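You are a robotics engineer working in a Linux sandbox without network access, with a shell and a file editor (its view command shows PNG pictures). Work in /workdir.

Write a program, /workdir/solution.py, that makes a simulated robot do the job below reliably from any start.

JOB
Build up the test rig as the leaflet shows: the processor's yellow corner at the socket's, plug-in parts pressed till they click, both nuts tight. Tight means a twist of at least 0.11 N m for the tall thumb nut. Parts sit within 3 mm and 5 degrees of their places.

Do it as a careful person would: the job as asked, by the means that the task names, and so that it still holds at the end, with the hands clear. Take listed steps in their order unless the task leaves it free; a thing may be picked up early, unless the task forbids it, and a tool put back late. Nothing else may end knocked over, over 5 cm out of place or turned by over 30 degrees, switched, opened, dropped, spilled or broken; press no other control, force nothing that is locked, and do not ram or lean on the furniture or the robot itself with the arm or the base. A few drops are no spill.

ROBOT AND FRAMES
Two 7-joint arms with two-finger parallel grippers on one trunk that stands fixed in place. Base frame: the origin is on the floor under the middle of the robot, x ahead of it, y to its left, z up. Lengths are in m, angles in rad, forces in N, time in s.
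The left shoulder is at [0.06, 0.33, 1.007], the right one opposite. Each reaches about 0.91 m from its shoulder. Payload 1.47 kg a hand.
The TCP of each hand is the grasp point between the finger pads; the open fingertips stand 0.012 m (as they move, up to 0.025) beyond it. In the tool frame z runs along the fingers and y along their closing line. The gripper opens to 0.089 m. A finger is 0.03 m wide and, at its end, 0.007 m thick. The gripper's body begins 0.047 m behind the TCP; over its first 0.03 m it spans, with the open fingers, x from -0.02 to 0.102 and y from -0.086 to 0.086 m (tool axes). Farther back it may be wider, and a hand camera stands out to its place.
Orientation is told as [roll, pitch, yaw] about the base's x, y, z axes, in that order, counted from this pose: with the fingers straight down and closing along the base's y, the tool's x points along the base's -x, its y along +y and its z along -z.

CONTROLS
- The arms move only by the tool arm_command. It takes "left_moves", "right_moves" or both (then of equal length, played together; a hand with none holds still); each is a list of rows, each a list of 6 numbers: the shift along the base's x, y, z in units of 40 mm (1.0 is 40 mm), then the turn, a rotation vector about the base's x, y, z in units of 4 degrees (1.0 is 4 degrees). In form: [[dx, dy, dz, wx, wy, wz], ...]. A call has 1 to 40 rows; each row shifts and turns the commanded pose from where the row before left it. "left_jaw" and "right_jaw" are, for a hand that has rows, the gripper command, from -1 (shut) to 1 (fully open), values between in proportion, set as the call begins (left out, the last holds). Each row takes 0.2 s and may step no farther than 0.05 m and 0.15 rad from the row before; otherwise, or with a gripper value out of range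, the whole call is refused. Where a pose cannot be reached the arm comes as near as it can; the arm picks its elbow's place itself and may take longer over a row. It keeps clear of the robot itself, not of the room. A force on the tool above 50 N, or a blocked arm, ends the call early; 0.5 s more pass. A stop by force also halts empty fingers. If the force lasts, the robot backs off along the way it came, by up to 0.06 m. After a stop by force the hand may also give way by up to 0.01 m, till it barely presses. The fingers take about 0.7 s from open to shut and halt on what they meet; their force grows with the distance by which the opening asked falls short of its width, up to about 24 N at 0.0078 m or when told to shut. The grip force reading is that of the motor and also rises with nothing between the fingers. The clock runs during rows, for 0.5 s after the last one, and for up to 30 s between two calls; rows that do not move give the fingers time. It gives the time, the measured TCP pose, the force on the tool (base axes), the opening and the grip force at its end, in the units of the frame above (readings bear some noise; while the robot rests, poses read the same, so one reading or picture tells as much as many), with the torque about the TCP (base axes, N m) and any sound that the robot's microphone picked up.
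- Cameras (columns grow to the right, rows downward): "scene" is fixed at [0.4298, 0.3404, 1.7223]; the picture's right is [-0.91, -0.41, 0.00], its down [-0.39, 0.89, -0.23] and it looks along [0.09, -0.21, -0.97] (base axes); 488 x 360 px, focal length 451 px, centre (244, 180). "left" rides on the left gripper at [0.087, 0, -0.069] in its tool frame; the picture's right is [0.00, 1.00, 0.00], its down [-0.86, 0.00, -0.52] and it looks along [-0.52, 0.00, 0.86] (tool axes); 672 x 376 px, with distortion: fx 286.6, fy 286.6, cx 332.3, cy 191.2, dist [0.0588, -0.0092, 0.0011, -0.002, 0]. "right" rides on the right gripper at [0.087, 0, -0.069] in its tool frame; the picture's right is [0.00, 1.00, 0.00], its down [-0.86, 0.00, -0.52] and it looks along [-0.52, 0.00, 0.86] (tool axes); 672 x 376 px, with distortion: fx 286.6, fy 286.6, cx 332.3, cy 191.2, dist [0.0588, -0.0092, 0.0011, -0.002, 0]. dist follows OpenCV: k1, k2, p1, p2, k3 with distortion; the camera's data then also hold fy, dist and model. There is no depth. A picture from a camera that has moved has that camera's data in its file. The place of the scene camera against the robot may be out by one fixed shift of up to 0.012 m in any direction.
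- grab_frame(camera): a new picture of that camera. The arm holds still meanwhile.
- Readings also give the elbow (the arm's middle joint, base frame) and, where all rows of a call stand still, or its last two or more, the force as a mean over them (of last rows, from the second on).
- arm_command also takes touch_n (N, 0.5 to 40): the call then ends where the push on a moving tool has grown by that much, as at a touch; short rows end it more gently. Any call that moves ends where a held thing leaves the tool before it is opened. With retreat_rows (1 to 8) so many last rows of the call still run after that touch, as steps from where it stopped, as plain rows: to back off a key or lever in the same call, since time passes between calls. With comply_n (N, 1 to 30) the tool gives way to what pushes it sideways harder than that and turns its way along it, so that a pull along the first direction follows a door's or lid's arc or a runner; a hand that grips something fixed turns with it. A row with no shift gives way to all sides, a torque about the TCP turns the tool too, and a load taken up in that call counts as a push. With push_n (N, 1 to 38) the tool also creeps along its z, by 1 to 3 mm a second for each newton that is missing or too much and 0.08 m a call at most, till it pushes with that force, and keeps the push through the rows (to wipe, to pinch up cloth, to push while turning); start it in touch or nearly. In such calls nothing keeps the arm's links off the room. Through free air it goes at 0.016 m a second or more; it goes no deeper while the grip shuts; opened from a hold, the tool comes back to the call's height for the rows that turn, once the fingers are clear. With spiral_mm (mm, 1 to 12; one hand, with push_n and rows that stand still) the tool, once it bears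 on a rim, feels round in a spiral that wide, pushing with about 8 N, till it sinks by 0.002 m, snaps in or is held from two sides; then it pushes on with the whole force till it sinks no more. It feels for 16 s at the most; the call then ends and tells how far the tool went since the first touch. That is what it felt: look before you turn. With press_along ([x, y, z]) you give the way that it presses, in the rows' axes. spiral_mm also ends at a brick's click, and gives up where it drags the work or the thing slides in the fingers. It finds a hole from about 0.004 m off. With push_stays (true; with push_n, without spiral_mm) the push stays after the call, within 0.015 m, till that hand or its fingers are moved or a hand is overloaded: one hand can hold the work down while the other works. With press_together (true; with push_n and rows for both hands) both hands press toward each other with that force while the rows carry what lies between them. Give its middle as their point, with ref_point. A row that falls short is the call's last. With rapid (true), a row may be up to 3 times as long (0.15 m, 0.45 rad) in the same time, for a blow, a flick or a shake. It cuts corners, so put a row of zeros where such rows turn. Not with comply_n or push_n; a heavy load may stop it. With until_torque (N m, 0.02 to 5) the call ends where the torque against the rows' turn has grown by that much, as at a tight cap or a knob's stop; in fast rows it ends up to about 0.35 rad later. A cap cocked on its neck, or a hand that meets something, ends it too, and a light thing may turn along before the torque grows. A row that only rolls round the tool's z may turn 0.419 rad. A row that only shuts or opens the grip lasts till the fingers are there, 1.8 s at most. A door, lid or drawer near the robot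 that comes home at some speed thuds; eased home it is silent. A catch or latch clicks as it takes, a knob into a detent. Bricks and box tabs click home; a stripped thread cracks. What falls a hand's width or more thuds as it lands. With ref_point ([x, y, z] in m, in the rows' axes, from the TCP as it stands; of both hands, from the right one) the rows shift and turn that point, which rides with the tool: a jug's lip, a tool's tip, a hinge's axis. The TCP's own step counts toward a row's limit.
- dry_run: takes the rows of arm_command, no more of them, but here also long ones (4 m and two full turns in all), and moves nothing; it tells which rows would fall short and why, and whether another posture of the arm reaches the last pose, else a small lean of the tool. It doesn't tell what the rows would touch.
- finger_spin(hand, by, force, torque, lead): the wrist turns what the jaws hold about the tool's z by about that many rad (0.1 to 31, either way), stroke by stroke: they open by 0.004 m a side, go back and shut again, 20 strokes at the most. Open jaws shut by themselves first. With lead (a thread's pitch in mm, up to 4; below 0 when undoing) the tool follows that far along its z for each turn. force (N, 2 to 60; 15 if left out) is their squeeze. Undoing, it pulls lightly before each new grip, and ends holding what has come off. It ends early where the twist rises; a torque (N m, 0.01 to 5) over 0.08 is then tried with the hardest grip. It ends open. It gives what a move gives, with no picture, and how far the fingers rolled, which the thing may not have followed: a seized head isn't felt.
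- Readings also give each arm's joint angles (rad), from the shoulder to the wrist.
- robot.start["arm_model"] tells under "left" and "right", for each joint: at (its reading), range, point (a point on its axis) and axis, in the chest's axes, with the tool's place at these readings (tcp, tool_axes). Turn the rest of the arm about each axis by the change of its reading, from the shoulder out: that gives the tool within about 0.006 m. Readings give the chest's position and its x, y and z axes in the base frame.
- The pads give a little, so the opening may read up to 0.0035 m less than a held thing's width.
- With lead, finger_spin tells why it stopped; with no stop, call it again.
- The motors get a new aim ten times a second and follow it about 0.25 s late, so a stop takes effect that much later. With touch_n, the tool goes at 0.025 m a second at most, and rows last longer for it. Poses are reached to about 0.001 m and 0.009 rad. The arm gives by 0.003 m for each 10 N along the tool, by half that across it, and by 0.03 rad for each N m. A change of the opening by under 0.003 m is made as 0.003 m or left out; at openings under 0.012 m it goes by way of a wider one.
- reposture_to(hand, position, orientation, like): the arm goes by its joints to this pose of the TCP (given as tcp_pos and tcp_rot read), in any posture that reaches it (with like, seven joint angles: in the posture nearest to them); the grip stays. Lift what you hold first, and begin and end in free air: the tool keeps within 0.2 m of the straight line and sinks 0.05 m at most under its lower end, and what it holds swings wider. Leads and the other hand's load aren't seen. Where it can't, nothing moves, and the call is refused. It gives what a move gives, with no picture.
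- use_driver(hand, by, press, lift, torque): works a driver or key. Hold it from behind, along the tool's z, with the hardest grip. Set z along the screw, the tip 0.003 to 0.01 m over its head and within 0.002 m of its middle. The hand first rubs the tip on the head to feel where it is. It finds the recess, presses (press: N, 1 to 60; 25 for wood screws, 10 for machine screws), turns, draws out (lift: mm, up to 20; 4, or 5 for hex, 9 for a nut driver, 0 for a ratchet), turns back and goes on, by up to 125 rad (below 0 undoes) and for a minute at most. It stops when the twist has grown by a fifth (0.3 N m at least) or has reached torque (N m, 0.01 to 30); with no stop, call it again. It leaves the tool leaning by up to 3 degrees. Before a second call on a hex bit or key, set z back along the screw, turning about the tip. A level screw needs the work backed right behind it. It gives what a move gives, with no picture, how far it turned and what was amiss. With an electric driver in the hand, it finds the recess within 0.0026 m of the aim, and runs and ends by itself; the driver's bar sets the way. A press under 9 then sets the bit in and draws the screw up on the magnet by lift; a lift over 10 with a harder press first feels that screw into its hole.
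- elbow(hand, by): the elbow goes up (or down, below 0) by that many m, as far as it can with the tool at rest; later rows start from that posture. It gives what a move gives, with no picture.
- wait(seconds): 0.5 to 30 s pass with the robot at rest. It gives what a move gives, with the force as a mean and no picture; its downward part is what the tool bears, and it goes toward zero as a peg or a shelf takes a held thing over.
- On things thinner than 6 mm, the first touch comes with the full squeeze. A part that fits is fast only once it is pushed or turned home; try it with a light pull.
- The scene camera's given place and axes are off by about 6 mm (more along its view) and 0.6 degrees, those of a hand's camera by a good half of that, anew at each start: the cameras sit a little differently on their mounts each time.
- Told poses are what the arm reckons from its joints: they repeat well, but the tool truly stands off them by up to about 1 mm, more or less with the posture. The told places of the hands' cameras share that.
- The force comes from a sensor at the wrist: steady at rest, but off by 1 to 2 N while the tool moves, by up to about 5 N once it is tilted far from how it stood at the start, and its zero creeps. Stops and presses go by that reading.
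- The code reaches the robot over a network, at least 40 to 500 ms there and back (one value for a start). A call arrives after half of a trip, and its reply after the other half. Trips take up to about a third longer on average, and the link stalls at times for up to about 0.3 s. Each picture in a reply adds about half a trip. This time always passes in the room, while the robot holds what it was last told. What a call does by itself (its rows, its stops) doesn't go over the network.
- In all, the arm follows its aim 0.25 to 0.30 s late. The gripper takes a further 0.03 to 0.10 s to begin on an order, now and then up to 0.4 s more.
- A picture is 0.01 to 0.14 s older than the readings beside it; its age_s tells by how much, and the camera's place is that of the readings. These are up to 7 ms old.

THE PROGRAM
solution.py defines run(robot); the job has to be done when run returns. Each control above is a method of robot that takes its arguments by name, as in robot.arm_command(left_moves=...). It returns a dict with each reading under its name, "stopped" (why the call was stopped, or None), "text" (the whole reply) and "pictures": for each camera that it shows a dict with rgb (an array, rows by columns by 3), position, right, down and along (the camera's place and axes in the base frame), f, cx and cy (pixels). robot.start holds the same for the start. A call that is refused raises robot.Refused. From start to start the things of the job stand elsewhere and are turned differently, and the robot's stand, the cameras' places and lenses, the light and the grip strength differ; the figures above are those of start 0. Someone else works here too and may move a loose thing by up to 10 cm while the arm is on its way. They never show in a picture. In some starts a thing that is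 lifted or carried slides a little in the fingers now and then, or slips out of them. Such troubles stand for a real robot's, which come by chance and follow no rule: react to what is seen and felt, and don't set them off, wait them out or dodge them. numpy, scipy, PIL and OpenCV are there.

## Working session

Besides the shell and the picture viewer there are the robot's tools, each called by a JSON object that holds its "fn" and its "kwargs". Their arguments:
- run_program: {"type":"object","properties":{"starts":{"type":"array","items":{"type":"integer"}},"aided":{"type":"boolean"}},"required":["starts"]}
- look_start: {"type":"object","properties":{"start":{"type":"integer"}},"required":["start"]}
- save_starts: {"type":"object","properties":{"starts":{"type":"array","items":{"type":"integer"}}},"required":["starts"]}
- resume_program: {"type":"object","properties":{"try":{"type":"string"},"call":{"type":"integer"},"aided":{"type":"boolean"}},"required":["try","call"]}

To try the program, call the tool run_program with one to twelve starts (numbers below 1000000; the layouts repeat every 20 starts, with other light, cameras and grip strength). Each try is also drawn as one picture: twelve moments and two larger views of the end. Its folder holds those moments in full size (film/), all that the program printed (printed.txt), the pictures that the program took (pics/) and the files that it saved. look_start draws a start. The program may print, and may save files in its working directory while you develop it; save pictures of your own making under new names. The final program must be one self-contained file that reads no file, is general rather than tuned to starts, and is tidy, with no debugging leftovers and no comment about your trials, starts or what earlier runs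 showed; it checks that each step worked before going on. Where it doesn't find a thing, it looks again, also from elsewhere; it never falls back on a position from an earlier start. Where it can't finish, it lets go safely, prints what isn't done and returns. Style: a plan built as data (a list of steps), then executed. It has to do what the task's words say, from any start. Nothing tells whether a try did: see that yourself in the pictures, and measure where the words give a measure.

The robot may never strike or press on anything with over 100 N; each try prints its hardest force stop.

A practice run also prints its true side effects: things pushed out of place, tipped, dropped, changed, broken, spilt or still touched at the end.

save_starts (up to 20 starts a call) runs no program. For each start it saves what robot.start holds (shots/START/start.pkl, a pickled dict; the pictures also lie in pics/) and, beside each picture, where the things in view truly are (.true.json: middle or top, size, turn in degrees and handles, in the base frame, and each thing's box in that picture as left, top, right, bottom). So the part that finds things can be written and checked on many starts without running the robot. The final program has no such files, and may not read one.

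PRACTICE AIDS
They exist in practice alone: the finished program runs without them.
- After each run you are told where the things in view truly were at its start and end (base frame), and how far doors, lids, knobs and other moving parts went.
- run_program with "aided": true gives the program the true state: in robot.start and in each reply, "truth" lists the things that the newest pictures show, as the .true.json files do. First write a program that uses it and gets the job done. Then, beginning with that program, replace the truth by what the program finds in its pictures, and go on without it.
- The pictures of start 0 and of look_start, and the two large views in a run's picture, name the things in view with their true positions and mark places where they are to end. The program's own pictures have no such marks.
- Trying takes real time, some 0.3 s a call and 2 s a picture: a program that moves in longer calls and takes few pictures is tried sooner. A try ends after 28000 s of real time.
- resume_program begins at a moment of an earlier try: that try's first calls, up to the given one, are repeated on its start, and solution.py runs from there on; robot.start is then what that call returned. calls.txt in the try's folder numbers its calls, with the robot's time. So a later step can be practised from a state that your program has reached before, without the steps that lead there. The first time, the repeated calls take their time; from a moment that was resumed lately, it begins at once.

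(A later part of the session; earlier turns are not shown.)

```bash
cd /workdir; cat src/d_models.py src/e_vision.py src/f_search.py
```

```text
# ---------------------------------------------------------------- models

FINGER_GREY = (45, 45, 45)


def finger_plate(half, end, ys):
    outline = [(end, 2.5 - half), (end, half - 2.5), (end - 2.5, half), (-40, half), (-40, -half), (end - 2.5, -half)]
    return Prism(outline, ys, FINGER_GREY, axis=1)


FINGER = Shape([finger_plate(15.8, 0.2, (2, 7)), finger_plate(15.1, -0.8, (0.2, 2)),
                Prism([(-8, -4.5), (-8, 4.5), (-11, 7.3), (-45, 7.3), (-45, -7.3), (-11, -4.5)], (7, 14), FINGER_GREY, axis=1)])
KNUCKLE = Shape([Prism([(3, -42), (3, -75), (48, -75), (19, -42), (11, -39)], (-15, 15), FINGER_GREY, axis=0)])


def finger_reach(opening):
    """How far the fingertips stand beyond the TCP."""
    return np.sqrt(50 ** 2 - (opening / 2 - 10.7) ** 2) - 24.9


def fingers(tool, opening):
    """Both fingers, then both knuckles."""
    return [Thing("finger", shape, tool @ turned(z=turn) @ at(0, opening / 2, finger_reach(opening)))
            for shape in (FINGER, KNUCKLE) for turn in (0, 180)]


BLACK, HOLE, WHITE, STEEL = (68, 70, 74), (15, 15, 18), (228, 226, 220), (165, 165, 167)
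YELLOW, BRASS, GOLD = (230, 188, 68), (195, 158, 64), (200, 178, 105)
PINK, POCKET = (178, 134, 148), (135, 98, 110)
BOARD_TOP = 17.4


def slot(x, y, size_x, size_y, top, colour, inside):
    return [block(x, y, size_x, size_y, (BOARD_TOP, top), colour),
            block(x, y, size_x - 4.2, size_y - 4.2, (top, top + 0.1), inside)]


def seat_rim(x, y, size_x, size_y):
    return [*rim(x, y, size_x, size_y, 1.5, (BOARD_TOP, 22.3), (66, 66, 70)),
            block(x, y, size_x - 3, size_y - 3, (BOARD_TOP, 19.6), (80, 81, 86))]


def plug(thickness, half, notch=None):
    """A dark tongue with gold contacts, in two pieces if it is keyed."""
    spans = [(-half, half)] if notch is None else [(-half, notch - 0.9), (notch + 0.9, half)]
    return [box((-thickness / 2 - proud, thickness / 2 + proud), (first + inset, last - inset), zs, colour)
            for first, last in spans for proud, inset, zs, colour in ((0, 0, (0, 8), (62, 64, 60)), (0.05, 0.6, (1, 5.8), GOLD))]


def socket_corner(sx, sy):
    colour = YELLOW if (sx, sy) == (-1, 1) else WHITE
    return [block(-36 + 22.25 * sx, 12 + 18 * sy, 3.1, 11.6, (22.3, 25.6), colour),
            block(-36 + 18 * sx, 12 + 22.25 * sy, 11.6, 3.1, (22.3, 25.6), colour)]


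SIGNS = [(-1, -1), (-1, 1), (1, -1), (1, 1)]
RIG = Shape([
    block(0, 0, 236, 210, (0, 6.7), (85, 89, 98)), block(0, 0, 220.4, 190, (16, BOARD_TOP), (60, 84, 68)),
    *[disc(105 * sx, 90 * sy, 5.1, (BOARD_TOP, 18.7), WHITE, sides=8) for sx, sy in SIGNS],
    block(-36, 12, 48.8, 48.8, (BOARD_TOP, 22.3), WHITE), block(-36, 12, 35.7, 35.7, (22.3, 22.4), (95, 85, 70)),
    *[prism for signs in SIGNS for prism in socket_corner(*signs)],
    *[prism for y in (-30, 54) for prism in (disc(-36, y, 8.5, (BOARD_TOP, 26.4), STEEL, sides=6),
                                              disc(-36, y, 3.9, (26.4, 39), STEEL, sides=8))],
    *seat_rim(15, 12, 16.9, 53), *seat_rim(55, -22, 33.2, 33.2),
    *slot(99, 18, 8, 91.4, 27.9, WHITE, (130, 130, 120)), *slot(60, 54, 8, 28, 27.9, WHITE, (130, 130, 120)),
    *slot(66, -73, 8, 26.4, 25.9, BLACK, HOLE),
    *slot(-30, -62, 139.8, 8, 25.9, BLACK, HOLE), *slot(-30, -84, 139.8, 8, 25.9, BLACK, HOLE),
    *slot(-96, 72, 9, 16.4, 26.8, BLACK, HOLE), *slot(-96, 38, 10.8, 14.4, 26.8, (195, 82, 80), (80, 18, 18)),
    *slot(-96, 3, 9, 22.4, 26.8, (126, 88, 162), (45, 20, 65)),
    *slot(-96, -36, 9, 19.4, 26.8, (75, 115, 205), (20, 35, 80)),
    *[block(x, 87, 17.1, 15, (BOARD_TOP, 30.5), (170, 170, 175)) for x in range(-61, 12, 24)],
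    *[disc(31, y, 4.8, (BOARD_TOP, 23.7), (122, 122, 126), sides=8) for y in range(7, 71, 9)]], 2.5, side_light=0.33)

HOLDER = Shape([block(0, 0, 289.2, 159, (0, 8), PINK), *[block(*pocket, (8, 14.2), POCKET) for pocket in (
    (-120.3, 43, 10.6, 19.2), (-120.3, -37, 12.2, 17.3), (-70.3, 43, 10.7, 25.2), (-70.3, -37, 10.7, 22.3),
    (-20.1, 0, 10.1, 142.7), (21.9, 0, 10.1, 142.7), (68.1, -47, 10.1, 29.3), (68.1, 38, 10.1, 30.9),
    (120, 6, 10.1, 94.5))]], 2.5, side_light=0.45)
PEGS = ((-20.3, -50.8), (18, -86.9))
TRAY = Shape([box((-36.5, 37), (-103, 27.2), (0, 8), PINK), block(0, 0, 36.5, 36.5, (8, 18), PINK),
              *[disc(*peg, 3.5, (8, 18), PINK, sides=6) for peg in PEGS]], 2.5, side_light=0.4)

EASEL = Shape([Prism([(0, -3), (278, 157), (0, 200)], (-214, 214), WHITE, axis=1)], 10)
LEAFLET_FOOT = Shape([block(23, 0, 76, 420, (0, 65), (205, 205, 205)), *[  # its lowest row of pictures, seen from above
    block(23, y, 48, 52, (65, 66), (grey, grey, grey)) for y, grey in ((152, 115), (50, 115), (-50, 65), (-150, 50))]], 10)

LONG_SINK = Shape([block(0, 0, 11.8, 48.2, (0, 3.6), BRASS),
                   *[block(0, 3.9 * k, 11.8, 1.4, (3.6, 18), BRASS) for k in range(-6, 7)]],
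                  shades=[block(0, 0, 2, 46, (3.6, 14), (40, 28, 8))], side_light=0.45)
SQUARE_SINK = Shape([block(0, 0, 28, 28, (0, 2.8), (35, 75, 145)),
                     *[block(x, y, 1.8, 1.8, (2.8, 14.8), (70, 135, 225))
                       for x in np.linspace(-13.15, 13.15, 8) for y in np.linspace(-13.15, 13.15, 8)]], 2.0, side_light=0.3)
PROCESSOR = Shape([block(0, 0, 40.3, 40.3, (0, 2.5), (55, 85, 64)), block(0, 0, 35.4, 35.4, (2.5, 4.6), (175, 175, 175)),
                   Prism([(-17.1, 17.1), (-17.1, 5.2), (-5.2, 17.1)], (4.6, 4.7), YELLOW)])
COOLER = Shape([block(0, 0, 19.3, 103.5, (0, 2.8), (215, 215, 215)), block(0, 0, 55, 55, (0, 20), (155, 155, 158)),
                *[disc(0, y, 6.6, (2.8, 2.9), (80, 80, 80), sides=12) for y in (-42, 42)],
                *rim(0, 0, 55.2, 55.2, 2.2, (20, 23.7), (65, 65, 70))])
NUT = Shape([disc(0, 0, 12.7, (0, 22.7), (200, 120, 42)), disc(0, 0, 17.8, (22.7, 32.7), (190, 148, 58)),
             disc(0, 0, 5.1, (32.7, 32.8), (25, 15, 5), sides=8)], 1.2)
FAN = Shape([Prism([(25, -22.2), (25, 22.2), (22.2, 25), (-22.2, 25), (-25, 22.2), (-25, -22.2), (-22.2, -25), (22.2, -25)],
                   (0, 11.5), (64, 63, 64)),
             disc(0, 0, 20.1, (11.5, 11.6), (195, 120, 82)), disc(0, 0, 16, (11.5, 11.65), (66, 65, 68)),
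             *[disc(20.2 * sx, 20.2 * sy, 2.7, (-0.1, 11.6), HOLE, sides=8) for sx, sy in SIGNS],
             disc(0, 0, 20.1, (-0.1, 0), (195, 120, 82)),
             block(0, 0, 2, 46, (-0.15, 0), (64, 63, 64)), block(0, 0, 46, 2, (-0.15, 0), (64, 63, 64))],
            shades=[disc(0, 0, 44, (-0.05, 11.55), (115, 62, 34))])
MEMORY = Shape([*plug(1.4, 66.5), block(0, 0, 5.7, 132.4, (7.2, 34), (195, 45, 45)),
                *[block(0, 58.3 - 6 * k, 6.6, 3.1, (22.4, 34.1), (84, 70, 72)) for k in range(5)]])
BEEPER = Shape([*plug(2.5, 5.3), disc(0, 0, 13.2, (8, 21.3), (57, 57, 61)),
                disc(0, 0, 2.1, (21.3, 21.4), WHITE, sides=8)], 1.2)
STARTER = Shape([*plug(4, 4.4), block(0, 0, 13.9, 13.9, (8, 19.4), (222, 212, 207)),
                 disc(0, 0, 9.5, (19.4, 22.3), (228, 82, 78))], 1.2)
DISPLAY = Shape([*plug(2.5, 8.6, -3), block(0, 0, 1.7, 25.6, (7.5, 34.6), (106, 70, 145)),
                 box((-4.9, -0.8), (-9.7, 9.7), (14.3, 29.4), (55, 60, 62))], 1.2)
CLOCK = Shape([*plug(2.5, 7.1, 2.5), block(0, 0, 1.7, 23.7, (7.3, 35.4), (80, 100, 180)),
               disc(0, 22, 19.4, (-5, -1.7), (205, 175, 182), axis=0)], 1.2)
GRAPHICS = Shape([*plug(1.6, 43, 31.1), box((-0.8, 0.8), (-74.6, 61.9), (7.7, 64.2), (72, 70, 74)),
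                  box((-11.9, 3.1), (61.7, 62.4), (8.4, 69.3), STEEL), box((-4.8, -0.8), (-65.4, 47.8), (14, 59.7), (175, 177, 182)),
                  box((-11.8, -4.8), (-67.5, 49.8), (11.1, 59.9), (80, 82, 92)),
                  disc(-10.9, 35.7, 42.6, (-11.9, -11.8), (30, 30, 32), axis=0),
                  disc(-10.9, 35.7, 15.5, (-12, -11.8), (80, 160, 100), axis=0)], 2.0)
NETWORK = Shape([*plug(1.6, 11.4, -2.8), box((-0.8, 0.8), (-36, 25.9), (8, 52.2), (68, 108, 76)),
                 box((-12.9, 3.3), (25.9, 26.5), (8.6, 59.9), STEEL), box((-12.8, -0.8), (8, 25.9), (22.5, 37.6), STEEL),
                 box((-1.9, -0.8), (-18.4, -4.1), (21.9, 35.2), (55, 55, 58))])
FLASH = Shape([*plug(1.4, 10.3, -5.4), block(0, 0, 4.6, 21.5, (7, 80), (222, 122, 48)),
               block(-2.35, 0, 0.1, 15.7, (20.5, 72.1), (50, 50, 55))])


# ---------------------------------------------------------------- vision

TABLE_GREY = 160.0  # pictures are scaled so that the bare table has this value
SHADED_TABLE = (138.0, 138.0, 138.0)
DIM_BRIGHTNESS = (np.eye(3) - 0.5 / 3).astype(np.float32)  # shadows change brightness more than hue


class View:
    """One picture, with its lens and the camera's pose."""

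    def __init__(self, picture, tool, opening, mount, balance):
        self.tool, self.pose, self.fingers = tool, tool @ mount, fingers(tool, opening)
        self.image = picture["rgb"].astype(np.float32) * np.float32(balance)
        self.unhidden = None
        self.size = np.array(self.image.shape[1::-1])
        self.focal = picture["f"]
        self.lens = np.array([[self.focal, 0, picture["cx"]], [0, picture.get("fy", self.focal), picture["cy"]], [0, 0, 1]])
        self.distortion = np.array(picture.get("dist", np.zeros(5)), float)

    def project(self, points):
        """Pixels of points; those that are far outside the picture get -1000."""
        x, y, z = np.moveaxis(apply(inverse(self.pose), points), -1, 0)
        outside = (z < 10) | (np.hypot(x, y) > 1.6 * z)
        z = np.where(outside, 1e6, z)
        x, y = x / z, y / z
        k1, k2, p1, p2, _ = self.distortion
        r2 = x * x + y * y
        radial = 1 + r2 * (k1 + k2 * r2)
        flat = np.stack([x * radial + 2 * p1 * x * y + p2 * (r2 + 2 * x * x),
                         y * radial + 2 * p2 * x * y + p1 * (r2 + 2 * y * y)], -1)
        return np.where(outside[..., None], -1000, flat * self.lens.diagonal()[:2] + self.lens[:2, 2])

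    def inside(self, pixels, margin=0):
        return ((pixels >= margin) & (pixels <= self.size - 1 - margin)).all(-1)

    def shows(self, pixels):
        """Which pixels are in the picture and not hidden by the fingers."""
        if self.unhidden is None:
            coarse = np.stack(np.meshgrid(*[np.arange(1.5, size, 4) for size in self.size]), -1)
            self.unhidden = cv2.erode(np.float32(self.render(coarse, self.fingers)[2] < 0), np.ones((5, 5)))
        return cv2.remap(self.unhidden, np.float32((pixels - 1.5) / 4), None, cv2.INTER_LINEAR) > 0.99

    def sample(self, pixels):
        return cv2.remap(self.image, pixels.astype(np.float32), None, cv2.INTER_LINEAR,
                         borderMode=cv2.BORDER_REPLICATE)

    def render(self, pixels, things):
        """Colour, depth and index of the thing that each pixel should show (-1 for the table)."""
        layout = pixels.shape[:-1]
        flat = cv2.undistortPoints(pixels.reshape(-1, 1, 2).astype(float), self.lens, self.distortion)[:, 0]
        rays = np.c_[flat, np.ones(len(flat))]
        colour = np.tile(SHADED_TABLE, (len(rays), 1))
        depth, owner = np.full(len(rays), 1e4), np.full(len(rays), -1)
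        for index, thing in enumerate(things):
            to_camera = inverse(self.pose) @ thing.pose
            near = self._covered(flat, apply(to_camera, thing.shape.corners))
            if not len(near):
                continue
            eye, near_flat = inverse(to_camera)[:3, 3], flat[near]
            for prism in thing.shape.prisms:
                tried = near[self._covered(near_flat, apply(to_camera, prism.corners))]
                if not len(tried):
                    continue
                slope = rays[tried] @ (to_camera[:3, :3] @ prism.normals.T) + 1e-12
                reach = (prism.offsets - prism.normals @ eye) / slope
                entries = np.where(slope < 0, reach, -np.inf)
                entry = entries.max(1)
                hit = (entry > 0) & (entry < np.where(slope > 0, reach, np.inf).min(1)) & (entry < depth[tried])
                light = np.interp(prism.normals @ thing.pose[2, :3], (0, 1), (thing.shape.side_light, 1))
                colour[tried[hit]] = light[entries[hit].argmax(1), None] * prism.colour
                depth[tried[hit]], owner[tried[hit]] = entry[hit], index
        return colour.reshape(*layout, 3), depth.reshape(layout), owner.reshape(layout)

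    @staticmethod
    def _covered(flat, corners):
        if corners[:, 2].min() < 1:
            return np.arange(len(flat) if corners[:, 2].max() > 1 else 0)
        seen = corners[:, :2] / corners[:, 2:]
        (left, top), (right, bottom) = seen.min(0), seen.max(0)
        return np.flatnonzero((flat[:, 0] >= left) & (flat[:, 0] <= right) & (flat[:, 1] >= top) & (flat[:, 1] <= bottom))


class Edges:
    """A thing's visible edge points in one view, and how well each matches at shifts across its edge."""

    PROFILE = np.arange(-4.75, 5, 0.5)  # pixels across an edge
    BLUR = np.exp(-0.5 * (np.arange(-2, 2.1, 0.5) / 0.85) ** 2)

    def __init__(self, view, thing, others, reach):
        shape, scene = thing.shape, [thing, *others, *view.fingers]
        to_eye = apply(inverse(thing.pose), view.pose[:3, 3]) - shape.points
        points = apply(thing.pose, shape.points)
        pixels = view.project(points)
        along = view.project(apply(thing.pose, shape.points + 0.1 * shape.tangents)) - pixels
        depths = apply(inverse(view.pose), points)[:, 2]
        facing = np.maximum(*[(to_eye * normals).sum(1) for normals in shape.faces]) > 0
        chosen = np.flatnonzero(facing & view.inside(pixels, 6) & (np.hypot(*along.T) * depths > 0.025 * view.focal))
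        self.view, self.points = view, points[:0]
        if len(chosen):
            chosen = chosen[view.render(pixels[chosen], scene)[1] > depths[chosen] - 0.3]
        if not len(chosen):
            return
        pixels, along = pixels[chosen], along[chosen] / np.hypot(*along[chosen].T)[:, None]
        across = along[:, ::-1] * (1, -1)
        drawn, _, owner = view.render(pixels[:, None] + across[:, None] * self.PROFILE[:, None], scene)
        middle = len(self.PROFILE) // 2
        clear = (np.linalg.norm(drawn[:, middle] - drawn[:, middle - 1], axis=1) > 18) & (owner <= len(others)).all(1)
        self.chosen, self.points, self.pixels, self.across = chosen[clear], points[chosen[clear]], pixels[clear], across[clear]
        if len(self.points):
            self._match(drawn[clear], along[clear], reach)

    def _match(self, drawn, along, reach):
        windows = np.lib.stride_tricks.sliding_window_view
        expected = windows(drawn @ DIM_BRIGHTNESS, len(self.BLUR), 1) @ (self.BLUR / self.BLUR.sum())
        expected -= expected.mean(1, keepdims=True)
        width, steps = expected.shape[1], int(2 * reach) + 1
        offsets = (np.arange(width + 2 * steps) - (width - 1) / 2 - steps) * 0.5
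        line = self.pixels[:, None] + self.across[:, None] * offsets[:, None]
        seen = np.mean([self.view.sample(line + k * along[:, None]) for k in (-1, 0, 1)], 0) @ DIM_BRIGHTNESS
        seen = windows(seen, width, 1)
        seen = seen - seen.mean(-1, keepdims=True)
        energy = (expected ** 2).sum((1, 2))[:, None]
        self.scores = np.einsum("nskw,nwk->ns", seen, expected) / np.sqrt(
            energy * ((seen ** 2).sum((2, 3)) + 0.03 * energy + 3 * width * 1.2 ** 2))
        self.shifts = np.arange(-steps, steps + 1) * 0.5
        before, here, after = self.scores[:, :-2], self.scores[:, 1:-1], self.scores[:, 2:]
        self.strengths = np.where((here > before) & (here >= after), np.clip((here - 0.5) / 0.4, 0, 1) ** 2, 0)
        self.peaks = self.shifts[1:-1] + 0.25 * (after - before) / np.maximum(2 * here - before - after, 1e-6)

    def travel(self, motion):
        """How many pixels across their edges a motion takes the points."""
        return ((self.view.project(apply(motion, self.points)) - self.pixels) * self.across).sum(-1)

    def pull(self, moved, width):
        """For each point, the way left to the matching peaks near it, and their weight."""
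        ways = self.peaks - moved[:, None]
        weights = self.strengths * np.exp(-0.5 * (ways / width) ** 2)
        total = weights.sum(1) + 1e-9
        return (weights * ways).sum(1) / total, total / (total + 0.15) * weights.max(1) ** 0.25


@dataclass
class Fit:
    motion: np.ndarray  # takes the things to where they are seen
    change: np.ndarray  # the same as a twist of the frame that the fit went by
    information: np.ndarray  # on that twist
    quality: float  # how well the edges in view match, 0 to 1
    count: int  # how many edge points are in view

    def move(self, things):
        for thing in things:
            thing.pose = self.motion @ thing.pose


def moved(things, motion):
    return [Thing(thing.name, thing.shape, motion @ thing.pose) for thing in things]


def fit(things, views, others, spread, about=None, reaches=(6, 3, 2)):
    """Moves a rigid group onto its edges in the views, with six spreads (mm, degrees) as the prior.

    The spreads are counted in the frame `about`, by default the base's axes at the first thing's middle.
    """
    about = at(*things[0].middle) if about is None else about
    prior = np.diag(1 / (np.array(spread) * (1, 1, 1, DEG, DEG, DEG)) ** 2)
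    nudges = np.diag([0.01] * 3 + [1e-4] * 3)
    six, information = np.zeros(6), np.zeros((6, 6))
    for reach in reaches:
        drawn_at = about @ twist(six)
        group = moved(things, drawn_at @ inverse(about))
        sets = [Edges(view, thing, [other for other in (*group, *others) if other is not thing], reach)
                for view in views for thing in group]
        sets = [edges for edges in sets if len(edges.points)]
        if not sets:
            return Fit(np.eye(4), np.zeros(6), np.zeros((6, 6)), 0.0, 0)

        def travels(change):
            return [edges.travel(about @ twist(change) @ inverse(drawn_at)) for edges in sets]

        jacobian = np.array([np.concatenate(travels(six + nudge)) / nudge.max() for nudge in nudges]).T
        for width in np.geomspace(0.6 * reach, 0.6, 8):
            ways, weights = np.hstack([edges.pull(gone, width) for edges, gone in zip(sets, travels(six))])
            weights /= 0.8 ** 2 * max(1, len(weights) / 300)
            information = jacobian.T * weights @ jacobian
            six = six + np.linalg.solve(information + prior, jacobian.T @ (weights * ways) - prior @ six)
    matches = np.concatenate([(edges.scores * (np.abs(edges.shifts - gone[:, None]) < 0.8)).max(1)
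                              for edges, gone in zip(sets, travels(six))])
    quality = float(np.clip((matches - 0.3) / 0.5, 0, 1).mean())
    return Fit(about @ twist(six) @ inverse(about), six, information, quality, len(matches))


# ---------------------------------------------------------------- searching the table

CELL = 2.0
AREA = np.array([(160.0, -460.0), (960.0, 560.0)])
CELLS = np.stack(np.meshgrid(*[np.arange(*AREA[:, k], CELL) for k in (0, 1)], indexing="ij"), -1)


def contrast(colours):
    """How colours differ from the table's, in brightness and in two kinds of hue."""
    logs = np.log((colours + 25) / (TABLE_GREY + 25))
    return (logs @ np.array([(0.2, 0.2, 0.2), (1.4, -1.4, 0), (0.6, 0.6, -1.2)]).T).astype(np.float32)


def mosaic(views, height):
    """The contrast seen from straight above at one height over the table, and where anything was seen."""
    points = np.dstack([CELLS, np.full(CELLS.shape[:2], TABLE_Z + height)])
    total, weights = np.zeros(points.shape, np.float32), np.zeros(points.shape[:2], np.float32)
    for view in views:
        pixels = view.project(points)
        rays = view.pose[:3, 3] - points
        distances = np.linalg.norm(rays, axis=2)
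        weight = (rays[..., 2] / distances) ** 14 * (300 / distances) ** 2 * view.shows(pixels)
        total += weight[..., None] * contrast(view.sample(pixels))
        weights += weight
    return total / (weights[..., None] + 1e-12), weights > 1e-4


def top_view(things):
    """The contrast that things show from above, round the base's origin, and which cells they and their border cover."""
    outlines = [(apply(thing.pose, prism.corners), prism.colour) for thing in things for prism in thing.shape.prisms]
    half = int(max(np.hypot(*corners[:, :2].T).max() for corners, _ in outlines) / CELL) + 5
    canvas = np.full((4 * (2 * half + 1),) * 2 + (4,), (*SHADED_TABLE, 0), np.float32)
    for corners, colour in sorted(outlines, key=lambda outline: outline[0][:, 2].max()):
        pixels = np.round((corners[:, 1::-1] / CELL + half + 0.5) * 4 - 0.5).astype(np.int32)
        cv2.fillConvexPoly(canvas, cv2.convexHull(pixels), (*colour, 1))
    canvas = cv2.resize(canvas, (2 * half + 1,) * 2, interpolation=cv2.INTER_AREA)
    return contrast(canvas[..., :3]), cv2.dilate(np.float32(canvas[..., 3] > 0.2), np.ones((7, 7)))


def sharpened(contrasts):
    """Contrasts with their grain smoothed and the broad shadows and glare taken out."""
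    contrasts = cv2.GaussianBlur(contrasts, (0, 0), 0.8)
    contrasts[..., 0] = 1.5 * (contrasts[..., 0] - 0.75 * cv2.GaussianBlur(contrasts[..., 0], (0, 0), 6))
    return contrasts


def sightings(things, views, yaws, count, allowed=True):
    """The best matches for a group of things that is given about the base's origin, as (match, pose of that origin)."""
    corners = apply(things[0].pose, things[0].shape.corners)
    seen = sharpened(mosaic(views, 0.6 * corners[:, 2].max())[0])
    energy = (seen ** 2).sum(2)
    best, best_yaw = np.full(energy.shape, -1.0), np.zeros(energy.shape)
    for yaw in yaws:
        drawn, cover = top_view(moved(things, at(yaw=yaw)))
        drawn = sharpened(drawn) * cover[..., None]
        shared = sum(cv2.filter2D(seen[..., k], -1, drawn[..., k], borderType=cv2.BORDER_CONSTANT) for k in range(3))
        match = 2 * shared / (cv2.filter2D(energy, -1, cover, borderType=cv2.BORDER_CONSTANT) + (drawn ** 2).sum())
        best_yaw[match > best] = yaw
        best = np.maximum(best, match)
    best, found = np.where(allowed, best, -1), []
    for _ in range(count):
        cell = np.unravel_index(best.argmax(), best.shape)
        found.append((best[cell], at(*CELLS[cell], TABLE_Z, best_yaw[cell])))
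        best[np.linalg.norm(CELLS - CELLS[cell], axis=2) < 0.3 * CELL * len(cover)] = -1
    return found


def best_views(views, place, count=2):
    """The views that show a place nearest and most nearly from above."""
    def worth(view):
        ray = view.pose[:3, 3] - place
        return ray[2] / length(ray) ** 2 * view.shows(view.project(place[None, None])).item()

    return [view for view in sorted(views, key=worth, reverse=True)[:count] if worth(view) > 0]


def search(things, views, others, allowed=True):
    """Where on the table a group given about the base's origin is seen, and how surely (0 to 1)."""
    results = [(0.0, None)]
    steps = int(np.clip(np.hypot(*things[0].vertices[:, :2].T).max(), 18, 60))
    found = [entry for half in (0, 180) for entry in sightings(things, views, half + np.arange(-90, 90, 360 / steps), 3, allowed)]
    for match, origin in sorted(found, key=lambda entry: -entry[0]):
        if match > max(0.25, max(result[0] for result in results)):
            group = moved(things, origin)
            seen = fit(group, best_views(views, group[0].middle), others, (6, 6, 0.01, 0.01, 0.01, 6), reaches=(7, 4, 2))
            results.append((match * seen.quality, seen.motion @ origin))
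    return max(results, key=lambda result: result[0])
```

```bash
cd /workdir; cat src/f_stray.py src/g_plan.py
```

```text
# ---------------------------------------------------------------- finding a part in any attitude

DIRECTIONS = Rotation.random(4000, random_state=0).apply(UP)
DIRECTIONS = cv2.kmeans(np.float32(DIRECTIONS), 110, None, (cv2.TERM_CRITERIA_MAX_ITER, 20, 0), 1, cv2.KMEANS_PP_CENTERS)[2]


def likeness(one, other, tolerances):
    """How alike two contrasts are, from 0 to 1; their three parts lie along the first axis."""
    return np.exp(sum((a - b) ** 2 * np.float32(-0.5 / tolerance ** 2) for a, b, tolerance in zip(one, other, tolerances)))


class Portraits:
    """How a shape looks from all directions: points on it and, every fourth, just beside it, with contrasts and weights."""

    COUNT = 240

    def __init__(self, shape, chance):
        self.radius = length(shape.high - shape.low) / 2
        across = np.linspace(-1, 1, 64) * (self.radius + 6) / 220
        pixels = np.stack(np.meshgrid(across, across), -1)
        camera = View({"rgb": np.zeros((1, 1, 3)), "f": 1, "cx": 0, "cy": 0}, FINGERS_DOWN, 0, at(z=-220), 1)
        rays = np.dstack([pixels, np.ones((64, 64))])
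        cell, beside = (across[1] - across[0]) * 220, np.arange(self.COUNT) % 4 == 3
        portraits = []
        for direction in DIRECTIONS:
            attitude = frame(axes=Rotation.align_vectors([UP], [direction])[0].as_matrix())
            colour, depth, owner = camera.render(pixels, [Thing("part", shape, attitude @ at(*-shape.middle))])
            away, nearest = distance_transform_edt(owner < 0, cell, return_indices=True)
            points = apply(inverse(attitude) @ camera.pose, rays * depth[tuple(nearest)][..., None]).reshape(-1, 3)
            chosen = np.where(beside, chance.choice(np.flatnonzero((away > 1.5) & (away < 3 + cell)), self.COUNT),
                              np.resize(chance.permutation(np.flatnonzero(owner == 0)), self.COUNT))
            portraits.append((points[chosen].T, contrast(colour[tuple(nearest)]).reshape(-1, 3)[chosen].T,
                              np.where(beside, -1.5, 1) * (owner == 0).sum() * cell ** 2 / (0.75 * self.COUNT)))
        self.points, self.contrasts, self.weights = (np.array(column, np.float32) for column in zip(*portraits))


class Surprise:
    """What a view shows, without its distortion, and how well the things that are known explain it."""

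    SIZE, FOCAL = (560, 300), 230

    def __init__(self, view, things, corner):
        self.to_camera = np.float32(inverse(view.pose))
        lens = np.array([[self.FOCAL, 0, self.SIZE[0] / 2 - 0.5], [0, self.FOCAL, self.SIZE[1] / 2 - 0.5], [0, 0, 1]])
        pixels = cv2.initUndistortRectifyMap(view.lens, view.distortion, None, lens, self.SIZE, cv2.CV_32FC2)[0]
        drawn, depth, _ = view.render(pixels, [*view.fingers, *things])
        seen, drawn = (np.moveaxis(contrast(colours), -1, 0) for colours in (view.sample(pixels), drawn))
        self.seen = seen.reshape(3, -1)
        self.explained = np.max([likeness(seen, np.roll(drawn, shift, (1, 2)), (0.2, 0.13, 0.13))
                                 for shift in ((0, 0), (0, 1), (1, 0), (0, -1), (-1, 0))], 0).ravel()
        floor = [block(*(corner + 15 - way), *(2 * np.abs(way) + (way == 0) * 4000), (TABLE_Z - 1, TABLE_Z), HOLE) for way in np.eye(2) * 500]
        self.explained[view.render(pixels, [Thing("floor", Shape(floor, 500), at())])[2].ravel() == 0] += 0.5
        self.explained = np.minimum(self.explained, 1)
        self.depth = np.float32(np.pad((depth * view.shows(pixels))[1:-1, 1:-1], 1)).ravel()

    def pixels(self, x, y, z):
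        """The flat indices of the pixels for points in the camera's frame, and which points are in sight."""
        scale = self.FOCAL / np.maximum(z, 10)
        column, row = (np.clip(way * scale + size / 2, 0, size - 1).astype(np.int32) for way, size in zip((x, y), self.SIZE))
        indices = row * self.SIZE[0] + column
        return indices, np.maximum(z, 10) < self.depth.take(indices) + 2

    def support(self, indices, contrasts):
        """How much better some contrasts explain pixels than the known things do, from -1 to 1."""
        return likeness(self.seen.take(indices, 1), contrasts, (0.3, 0.27, 0.27)) - self.explained.take(indices)

    def gain(self, portraits, places, attitudes, count):
        """The area that a part would explain, for many places of its middle and attitudes."""
        places, attitudes = np.float32(apply(self.to_camera, places)), self.to_camera[:3, :3] @ np.float32(attitudes)
        which = (np.einsum("nk,nkj->nj", -places, attitudes) @ DIRECTIONS.T).argmax(1)
        indices, in_sight = self.pixels(*(attitudes @ portraits.points[which, :, :count] + places[..., None]).swapaxes(0, 1))
        support = self.support(indices, portraits.contrasts[which, :, :count].swapaxes(0, 1)) * in_sight
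        weights = portraits.weights[which, :count]
        return (np.where(weights > 0, support, np.maximum(support, 0)) * weights).sum(1) * portraits.COUNT / count


def likely_places(portraits, surprises, round_about, corner):
    """The places over the table at which the views agree best on colours of the part that nothing else explains."""
    cells = np.stack(np.meshgrid(*[middle + np.arange(-230, 230, CELL) for middle in round_about]), -1)
    points = np.float32([np.dstack([cells, np.full(cells.shape[:2], TABLE_Z + height)]) for height in range(3, 70, 7)])
    supports = []
    for surprise in surprises:
        every = np.arange(len(surprise.depth))
        support = np.max([surprise.support(every, colour) for colour in portraits.contrasts[::4, :, 0]], 0)
        indices, in_sight = surprise.pixels(*np.moveaxis(apply(surprise.to_camera, points), -1, 0))
        supports.append(support.take(indices) * in_sight)
    width = 0.25 * portraits.radius / CELL
    blobs = np.array([cv2.GaussianBlur(agreed, (0, 0), width) - 0.8 * cv2.GaussianBlur(agreed, (0, 0), 3 * width)
                      for agreed in np.maximum(np.mean(supports, 0) - 0.5 * np.std(supports, 0), 0)])
    blobs *= (cells > corner).all(-1) / (1 + (np.linalg.norm(cells - round_about, axis=2) / 150) ** 2)
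    places = []
    for _ in range(10):
        places.append(points[np.unravel_index(blobs.argmax(), blobs.shape)])
        blobs[:, np.linalg.norm(cells - places[-1][:2], axis=2) < 0.8 * portraits.radius] = -1
    return places


def distinct(poses, count):
    """The first poses that differ from all before them."""
    chosen = []
    for pose in poses:
        if all(length(pose[:3, 3] - other[:3, 3]) > 6 or (pose[:3, :3] * other[:3, :3]).sum() < 2.8 for other in chosen):
            chosen.append(pose)
            if len(chosen) == count:
                break
    return chosen


def relief(things):
    """The height of the table and of what stands on it, in cells of 1 mm."""
    heights = np.full(np.int32(AREA[1] - AREA[0]), TABLE_Z, np.float32)
    for corners in sorted((apply(thing.pose, prism.corners) for thing in things for prism in thing.shape.prisms),
                          key=lambda corners: corners[:, 2].max()):
        cv2.fillConvexPoly(heights, cv2.convexHull(np.int32(corners[:, 1::-1] - AREA[0, ::-1])), corners[:, 2].max())
    return heights


def headroom(ground, points):
    """How far points are over a relief."""
    cells = np.clip(points[..., :2] - AREA[0], 0, np.array(ground.shape) - 1).astype(int)
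    return points[..., 2] - ground[cells[..., 0], cells[..., 1]]


@dataclass(order=True)
class Sighting:
    score: float
    quality: float
    pose: np.ndarray = field(compare=False)


class Locator:
    """Finds a part that may lie anyhow, among known things, in some views. It moves frames at the part's middle."""

    TURNS = [at(), turned(x=180), turned(y=180), *[at(yaw=yaw) for yaw in (45, 90, 135, 180, 270)]]
    FACES = [at(), turned(x=180), turned(x=90), turned(x=-90), turned(y=90), turned(y=-90)]

    def __init__(self, shape, views, others, corner):
        self.shape, self.views, self.others, self.corner = shape, views, others, corner
        self.chance = np.random.default_rng(0)
        self.portraits = Portraits(shape, self.chance)
        self.surprises = [Surprise(view, others, corner) for view in views]
        self.widened, self.narrowed, self.solid = (change(relief(others), np.ones((size, size)))  # slots are not solid
                                                   for change, size in ((cv2.dilate, 5), (cv2.erode, 5), (cv2.erode, 15)))
        self.surface = np.vstack([shape.vertices - shape.middle, *self.portraits.points[:, :, :48:4].swapaxes(1, 2)])

    def gains(self, poses, count):
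        return np.mean([surprise.gain(self.portraits, poses[:, :3, 3], poses[:, :3, :3], count)
                        for surprise in self.surprises], 0)

    def improve(self, poses, spreads, count=Portraits.COUNT, freedom=1, tries=20):
        """Takes the best of some random steps from each pose, again and again; returns the best pose first."""
        for spread in spreads:
            layout = (len(poses), tries, 6)
            steps = spread * self.chance.normal(size=layout) * self.chance.uniform(0.2, 1, layout) * freedom
            steps[:, 0] = 0
            near = np.repeat(poses, tries, 0)
            near[:, :3, 3] += steps[..., :3].reshape(-1, 3) * (4 + 0.3 * self.portraits.radius)
            near[:, :3, :3] = Rotation.from_rotvec(steps[..., 3:].reshape(-1, 3)).as_matrix() @ near[:, :3, :3]
            gains = self.gains(near, count).reshape(-1, tries)
            poses = near[gains.argmax(1) + tries * np.arange(len(poses))]
        return poses[np.argsort(-gains.max(1))]

    def rest_heights(self, poses, ground):
        """How high the part's middle would be if it were lowered from each pose onto the ground."""
        points = self.surface @ poses[:, :3, :3].transpose(0, 2, 1) + poses[:, None, :3, 3]
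        return poses[:, 2, 3] - headroom(ground, points).min(1)

    def toppled(self, pose, steps):
        """The pose after the part has been let tip, by some steps of 3 degrees, as long as that lowers it."""
        tips = [np.eye(3), *[rotation(3 * DEG * np.array([np.cos(way), np.sin(way), 0])) for way in np.arange(16) * np.pi / 8]]
        for _ in range(steps):
            near = np.array([frame(pose[:3, 3], tip @ pose[:3, :3]) for tip in tips])
            heights = self.rest_heights(near, self.widened)
            pose = raised(near[heights.argmin()], heights.min() - pose[2, 3])
        return pose

    def fitted(self, pose):
        """The nearest pose that fits the edges, with how strongly edges, colours and gravity speak for it."""
        part = Thing("part", self.shape, pose @ at(*-self.shape.middle))
        seen = fit([part], self.views, self.others, (3, 3, 3, 8, 8, 8), reaches=(6, 3, 2))
        pose = seen.motion @ pose
        hovers = pose[2, 3] - self.toppled(pose, 6)[2, 3]
        dips, sinks = (self.rest_heights(pose[None], ground)[0] - pose[2, 3] for ground in (self.narrowed, self.solid))
        rests = np.clip(1.35 - 0.25 * max(hovers, dips), 0.3, 1) * np.clip(2 - 0.5 * sinks, 0.05, 1)
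        score = (seen.quality - 0.4) * seen.count * max(self.gains(pose[None], Portraits.COUNT)[0], 1)
        return Sighting(score * rests if score > 0 else score, seen.quality * (sinks < 5), pose)

    def resting_at(self, place, face):
        """Sightings that start from resting on one face, in the headings that suit best."""
        poses = np.array([at(*place, yaw) @ face for yaw in range(0, 360, 45)])
        for spreads in ((0.5, 0.4, 0.3), (0.2, 0.15, 0.1)):
            poses[:, 2, 3] = self.rest_heights(poses, self.narrowed)
            poses = self.improve(poses, spreads, freedom=(1, 1, 0, 0, 0, 0.7))
        return map(self.fitted, distinct(poses, round(75 / self.portraits.radius)))

    def find(self, last_pose):
        """The best sighting round about the place where the part was last."""
        last = last_pose @ at(*self.shape.middle)
        lying = [at(*place, yaw) @ face for place in likely_places(self.portraits, self.surprises, last[:2, 3], self.corner)
                 for face in self.FACES for yaw in range(0, 360, 45)]
        lying = self.improve(np.array(lying), (0.6, 0.6, 0.5, 0.4, 0.3, 0.2), 60)
        lying = self.improve(np.array(distinct(lying, 40)), np.geomspace(0.4, 0.06, 10))
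        fallen = [shifted(last, (x, y, TABLE_Z + height - last[2, 3]))
                  for x in (-20, 0, 20) for y in (-20, 0, 20) for height in range(5, 75, 10)]
        fallen = self.improve(np.array(fallen), np.geomspace(0.25, 0.05, 10))
        found = [self.fitted(pose) for pose in [last, *distinct(lying, 7), *distinct(fallen, 3)]]
        if max(found).quality > 0.35:
            found += [seen for face in self.FACES for seen in self.resting_at(max(found).pose[:3, 3], face)]
        found += [self.fitted(self.toppled(pose, 20)) for pose in distinct([seen.pose for seen in sorted(found, reverse=True)], 3)]
        return self.refine(max(found).pose @ at(*-self.shape.middle))

    def refine(self, pose):
        """The best sighting near a pose; the part is taken to be turned over only if that fits clearly better."""
        best = self.fitted(pose @ at(*self.shape.middle))
        bases = distinct([best.pose, self.toppled(best.pose, 20)], 2)
        turned_over = self.improve(np.vstack([base @ self.TURNS for base in bases])[1:], np.geomspace(0.15, 0.04, 8))
        rival = max(map(self.fitted, turned_over[:9]))
        best = rival if rival.score > best.score + 0.05 * abs(best.score) else best
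        best = max(best, *[self.fitted(best.pose @ turned(*tilt)) for tilt in np.r_[np.eye(3), -np.eye(3)] * 7])
        return Sighting(best.score, best.quality, best.pose @ at(*-self.shape.middle))


# ---------------------------------------------------------------- the plan


@dataclass
class Hold:
    """Two faces to close on. In `frame` they lie across y and span x to either side and z from floor to top."""
    frame: np.ndarray
    width: float
    half: float
    floor: float
    top: float

    def pointing(self, flip, lean):
        """The pose of fingertips that point at the middle of the hold."""
        return self.frame @ tool_pose((0, 0, (self.floor + self.top) / 2), flip, lean)


def holds(turns, width, half, floor, top, x=0.0, y=0.0):
    return [Hold(at(x, y, 0, turn), width, half, floor, top) for turn in turns]


@dataclass
class Step:
    """One part of the leaflet: where it is kept, how it is held, where it goes and how it is fixed there."""
    name: str
    shape: Shape
    store: str  # "table", "tray" or "holder"
    stored: np.ndarray  # its pose there
    holds: list
    seat: np.ndarray  # in the rig's frame
    fixing: str  # "lay", "drop", "screw" or "plug"
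    lead_in: float  # the height over the seat at which it meets its rim, stud or slot
    period: int = 360  # it fits as well when turned by this many degrees
    button_on_top: bool = False

    @property
    def stands(self):
        """Whether the part can be set down upright on the table."""
        return self.store == "table" or self.fixing == "drop"


PLAN = [
    Step("long heat sink", LONG_SINK, "table", turned(y=90),
         holds([0], 48.2, 5.9, 4, 18) + holds([90], 11.8, 24, 5, 18), at(15, 12, 20.5), "plug", 2.3, 180),
    Step("square heat sink", SQUARE_SINK, "table", at(), holds([0, 90], 28, 14, 5, 14.8), at(55, -22, 20.5), "plug", 2.3, 90),
    Step("processor", PROCESSOR, "tray", at(0, 0, 18), holds([0, 90], 40.3, 20, -0.6, 4.6), at(-36, 12, 22.4), "drop", 5),
    Step("cooler", COOLER, "table", at(), holds([90], 55, 27, 10, 23.7), at(-36, 12, 27.4), "lay", 11.6, 180),
    Step("first thumb nut", NUT, "tray", at(*PEGS[0], 8), holds([0, 45, 90, 135], 17.8, 4, 23.5, 32.7),
         at(-36, 54, 30.6), "screw", 8.4, 45),
    Step("second thumb nut", NUT, "tray", at(*PEGS[1], 8), holds([0, 45, 90, 135], 17.8, 4, 23.5, 32.7),
         at(-36, -30, 30.6), "screw", 8.4, 45),
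    Step("fan", FAN, "table", at(), holds([0, 90], 50, 22, 4.8, 11.5), at(-36, 12, 48), "plug", 3.1, 90),
    Step("first memory module", MEMORY, "holder", at(21.9, 0, 8), holds([90], 5.7, 30, 14, 34),
         at(-30, -62, 20.9, 90), "plug", 5),
    Step("second memory module", MEMORY, "holder", at(-20.1, 0, 8), holds([90], 5.7, 30, 14, 34),
         at(-30, -84, 20.9, 90), "plug", 5),
    Step("clock module", CLOCK, "holder", at(-70.2, -37, 8), holds([90], 5.2, 8, 12, 32, x=-1.8),
         at(-96, -36, 20.8), "plug", 6),
    Step("code display", DISPLAY, "holder", at(-70.2, 43, 8), holds([90], 5.8, 9.7, 13, 29.4, x=-2.05),
         at(-96, 3, 20.8), "plug", 6),
    Step("start module", STARTER, "holder", at(-120.2, -37, 8), holds([0, 90], 13.9, 7, 9.5, 19.4),
         at(-96, 38, 20.8), "plug", 6, 180, button_on_top=True),
    Step("beeper", BEEPER, "holder", at(-120.2, 43, 8), holds([0, 90], 13.2, 3, 9.5, 21.3),
         at(-96, 72, 20.8), "plug", 6, 180),
    Step("graphics card", GRAPHICS, "holder", at(120, 6, 8), holds([90], 12.6, 30, 35, 60, x=-5.5, y=-2),
         at(99, 18, 21), "plug", 6.9),
    Step("network card", NETWORK, "holder", at(68.1, 38, 8), holds([90], 2.7, 12, 20, 50, x=-0.55, y=-10),
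         at(60, 54, 21), "plug", 6.9),
    Step("flash drive", FLASH, "holder", at(68.1, -47, 8), holds([90], 4.6, 10.7, 55, 80),
         at(66, -73, 20.9), "plug", 5),
]
```

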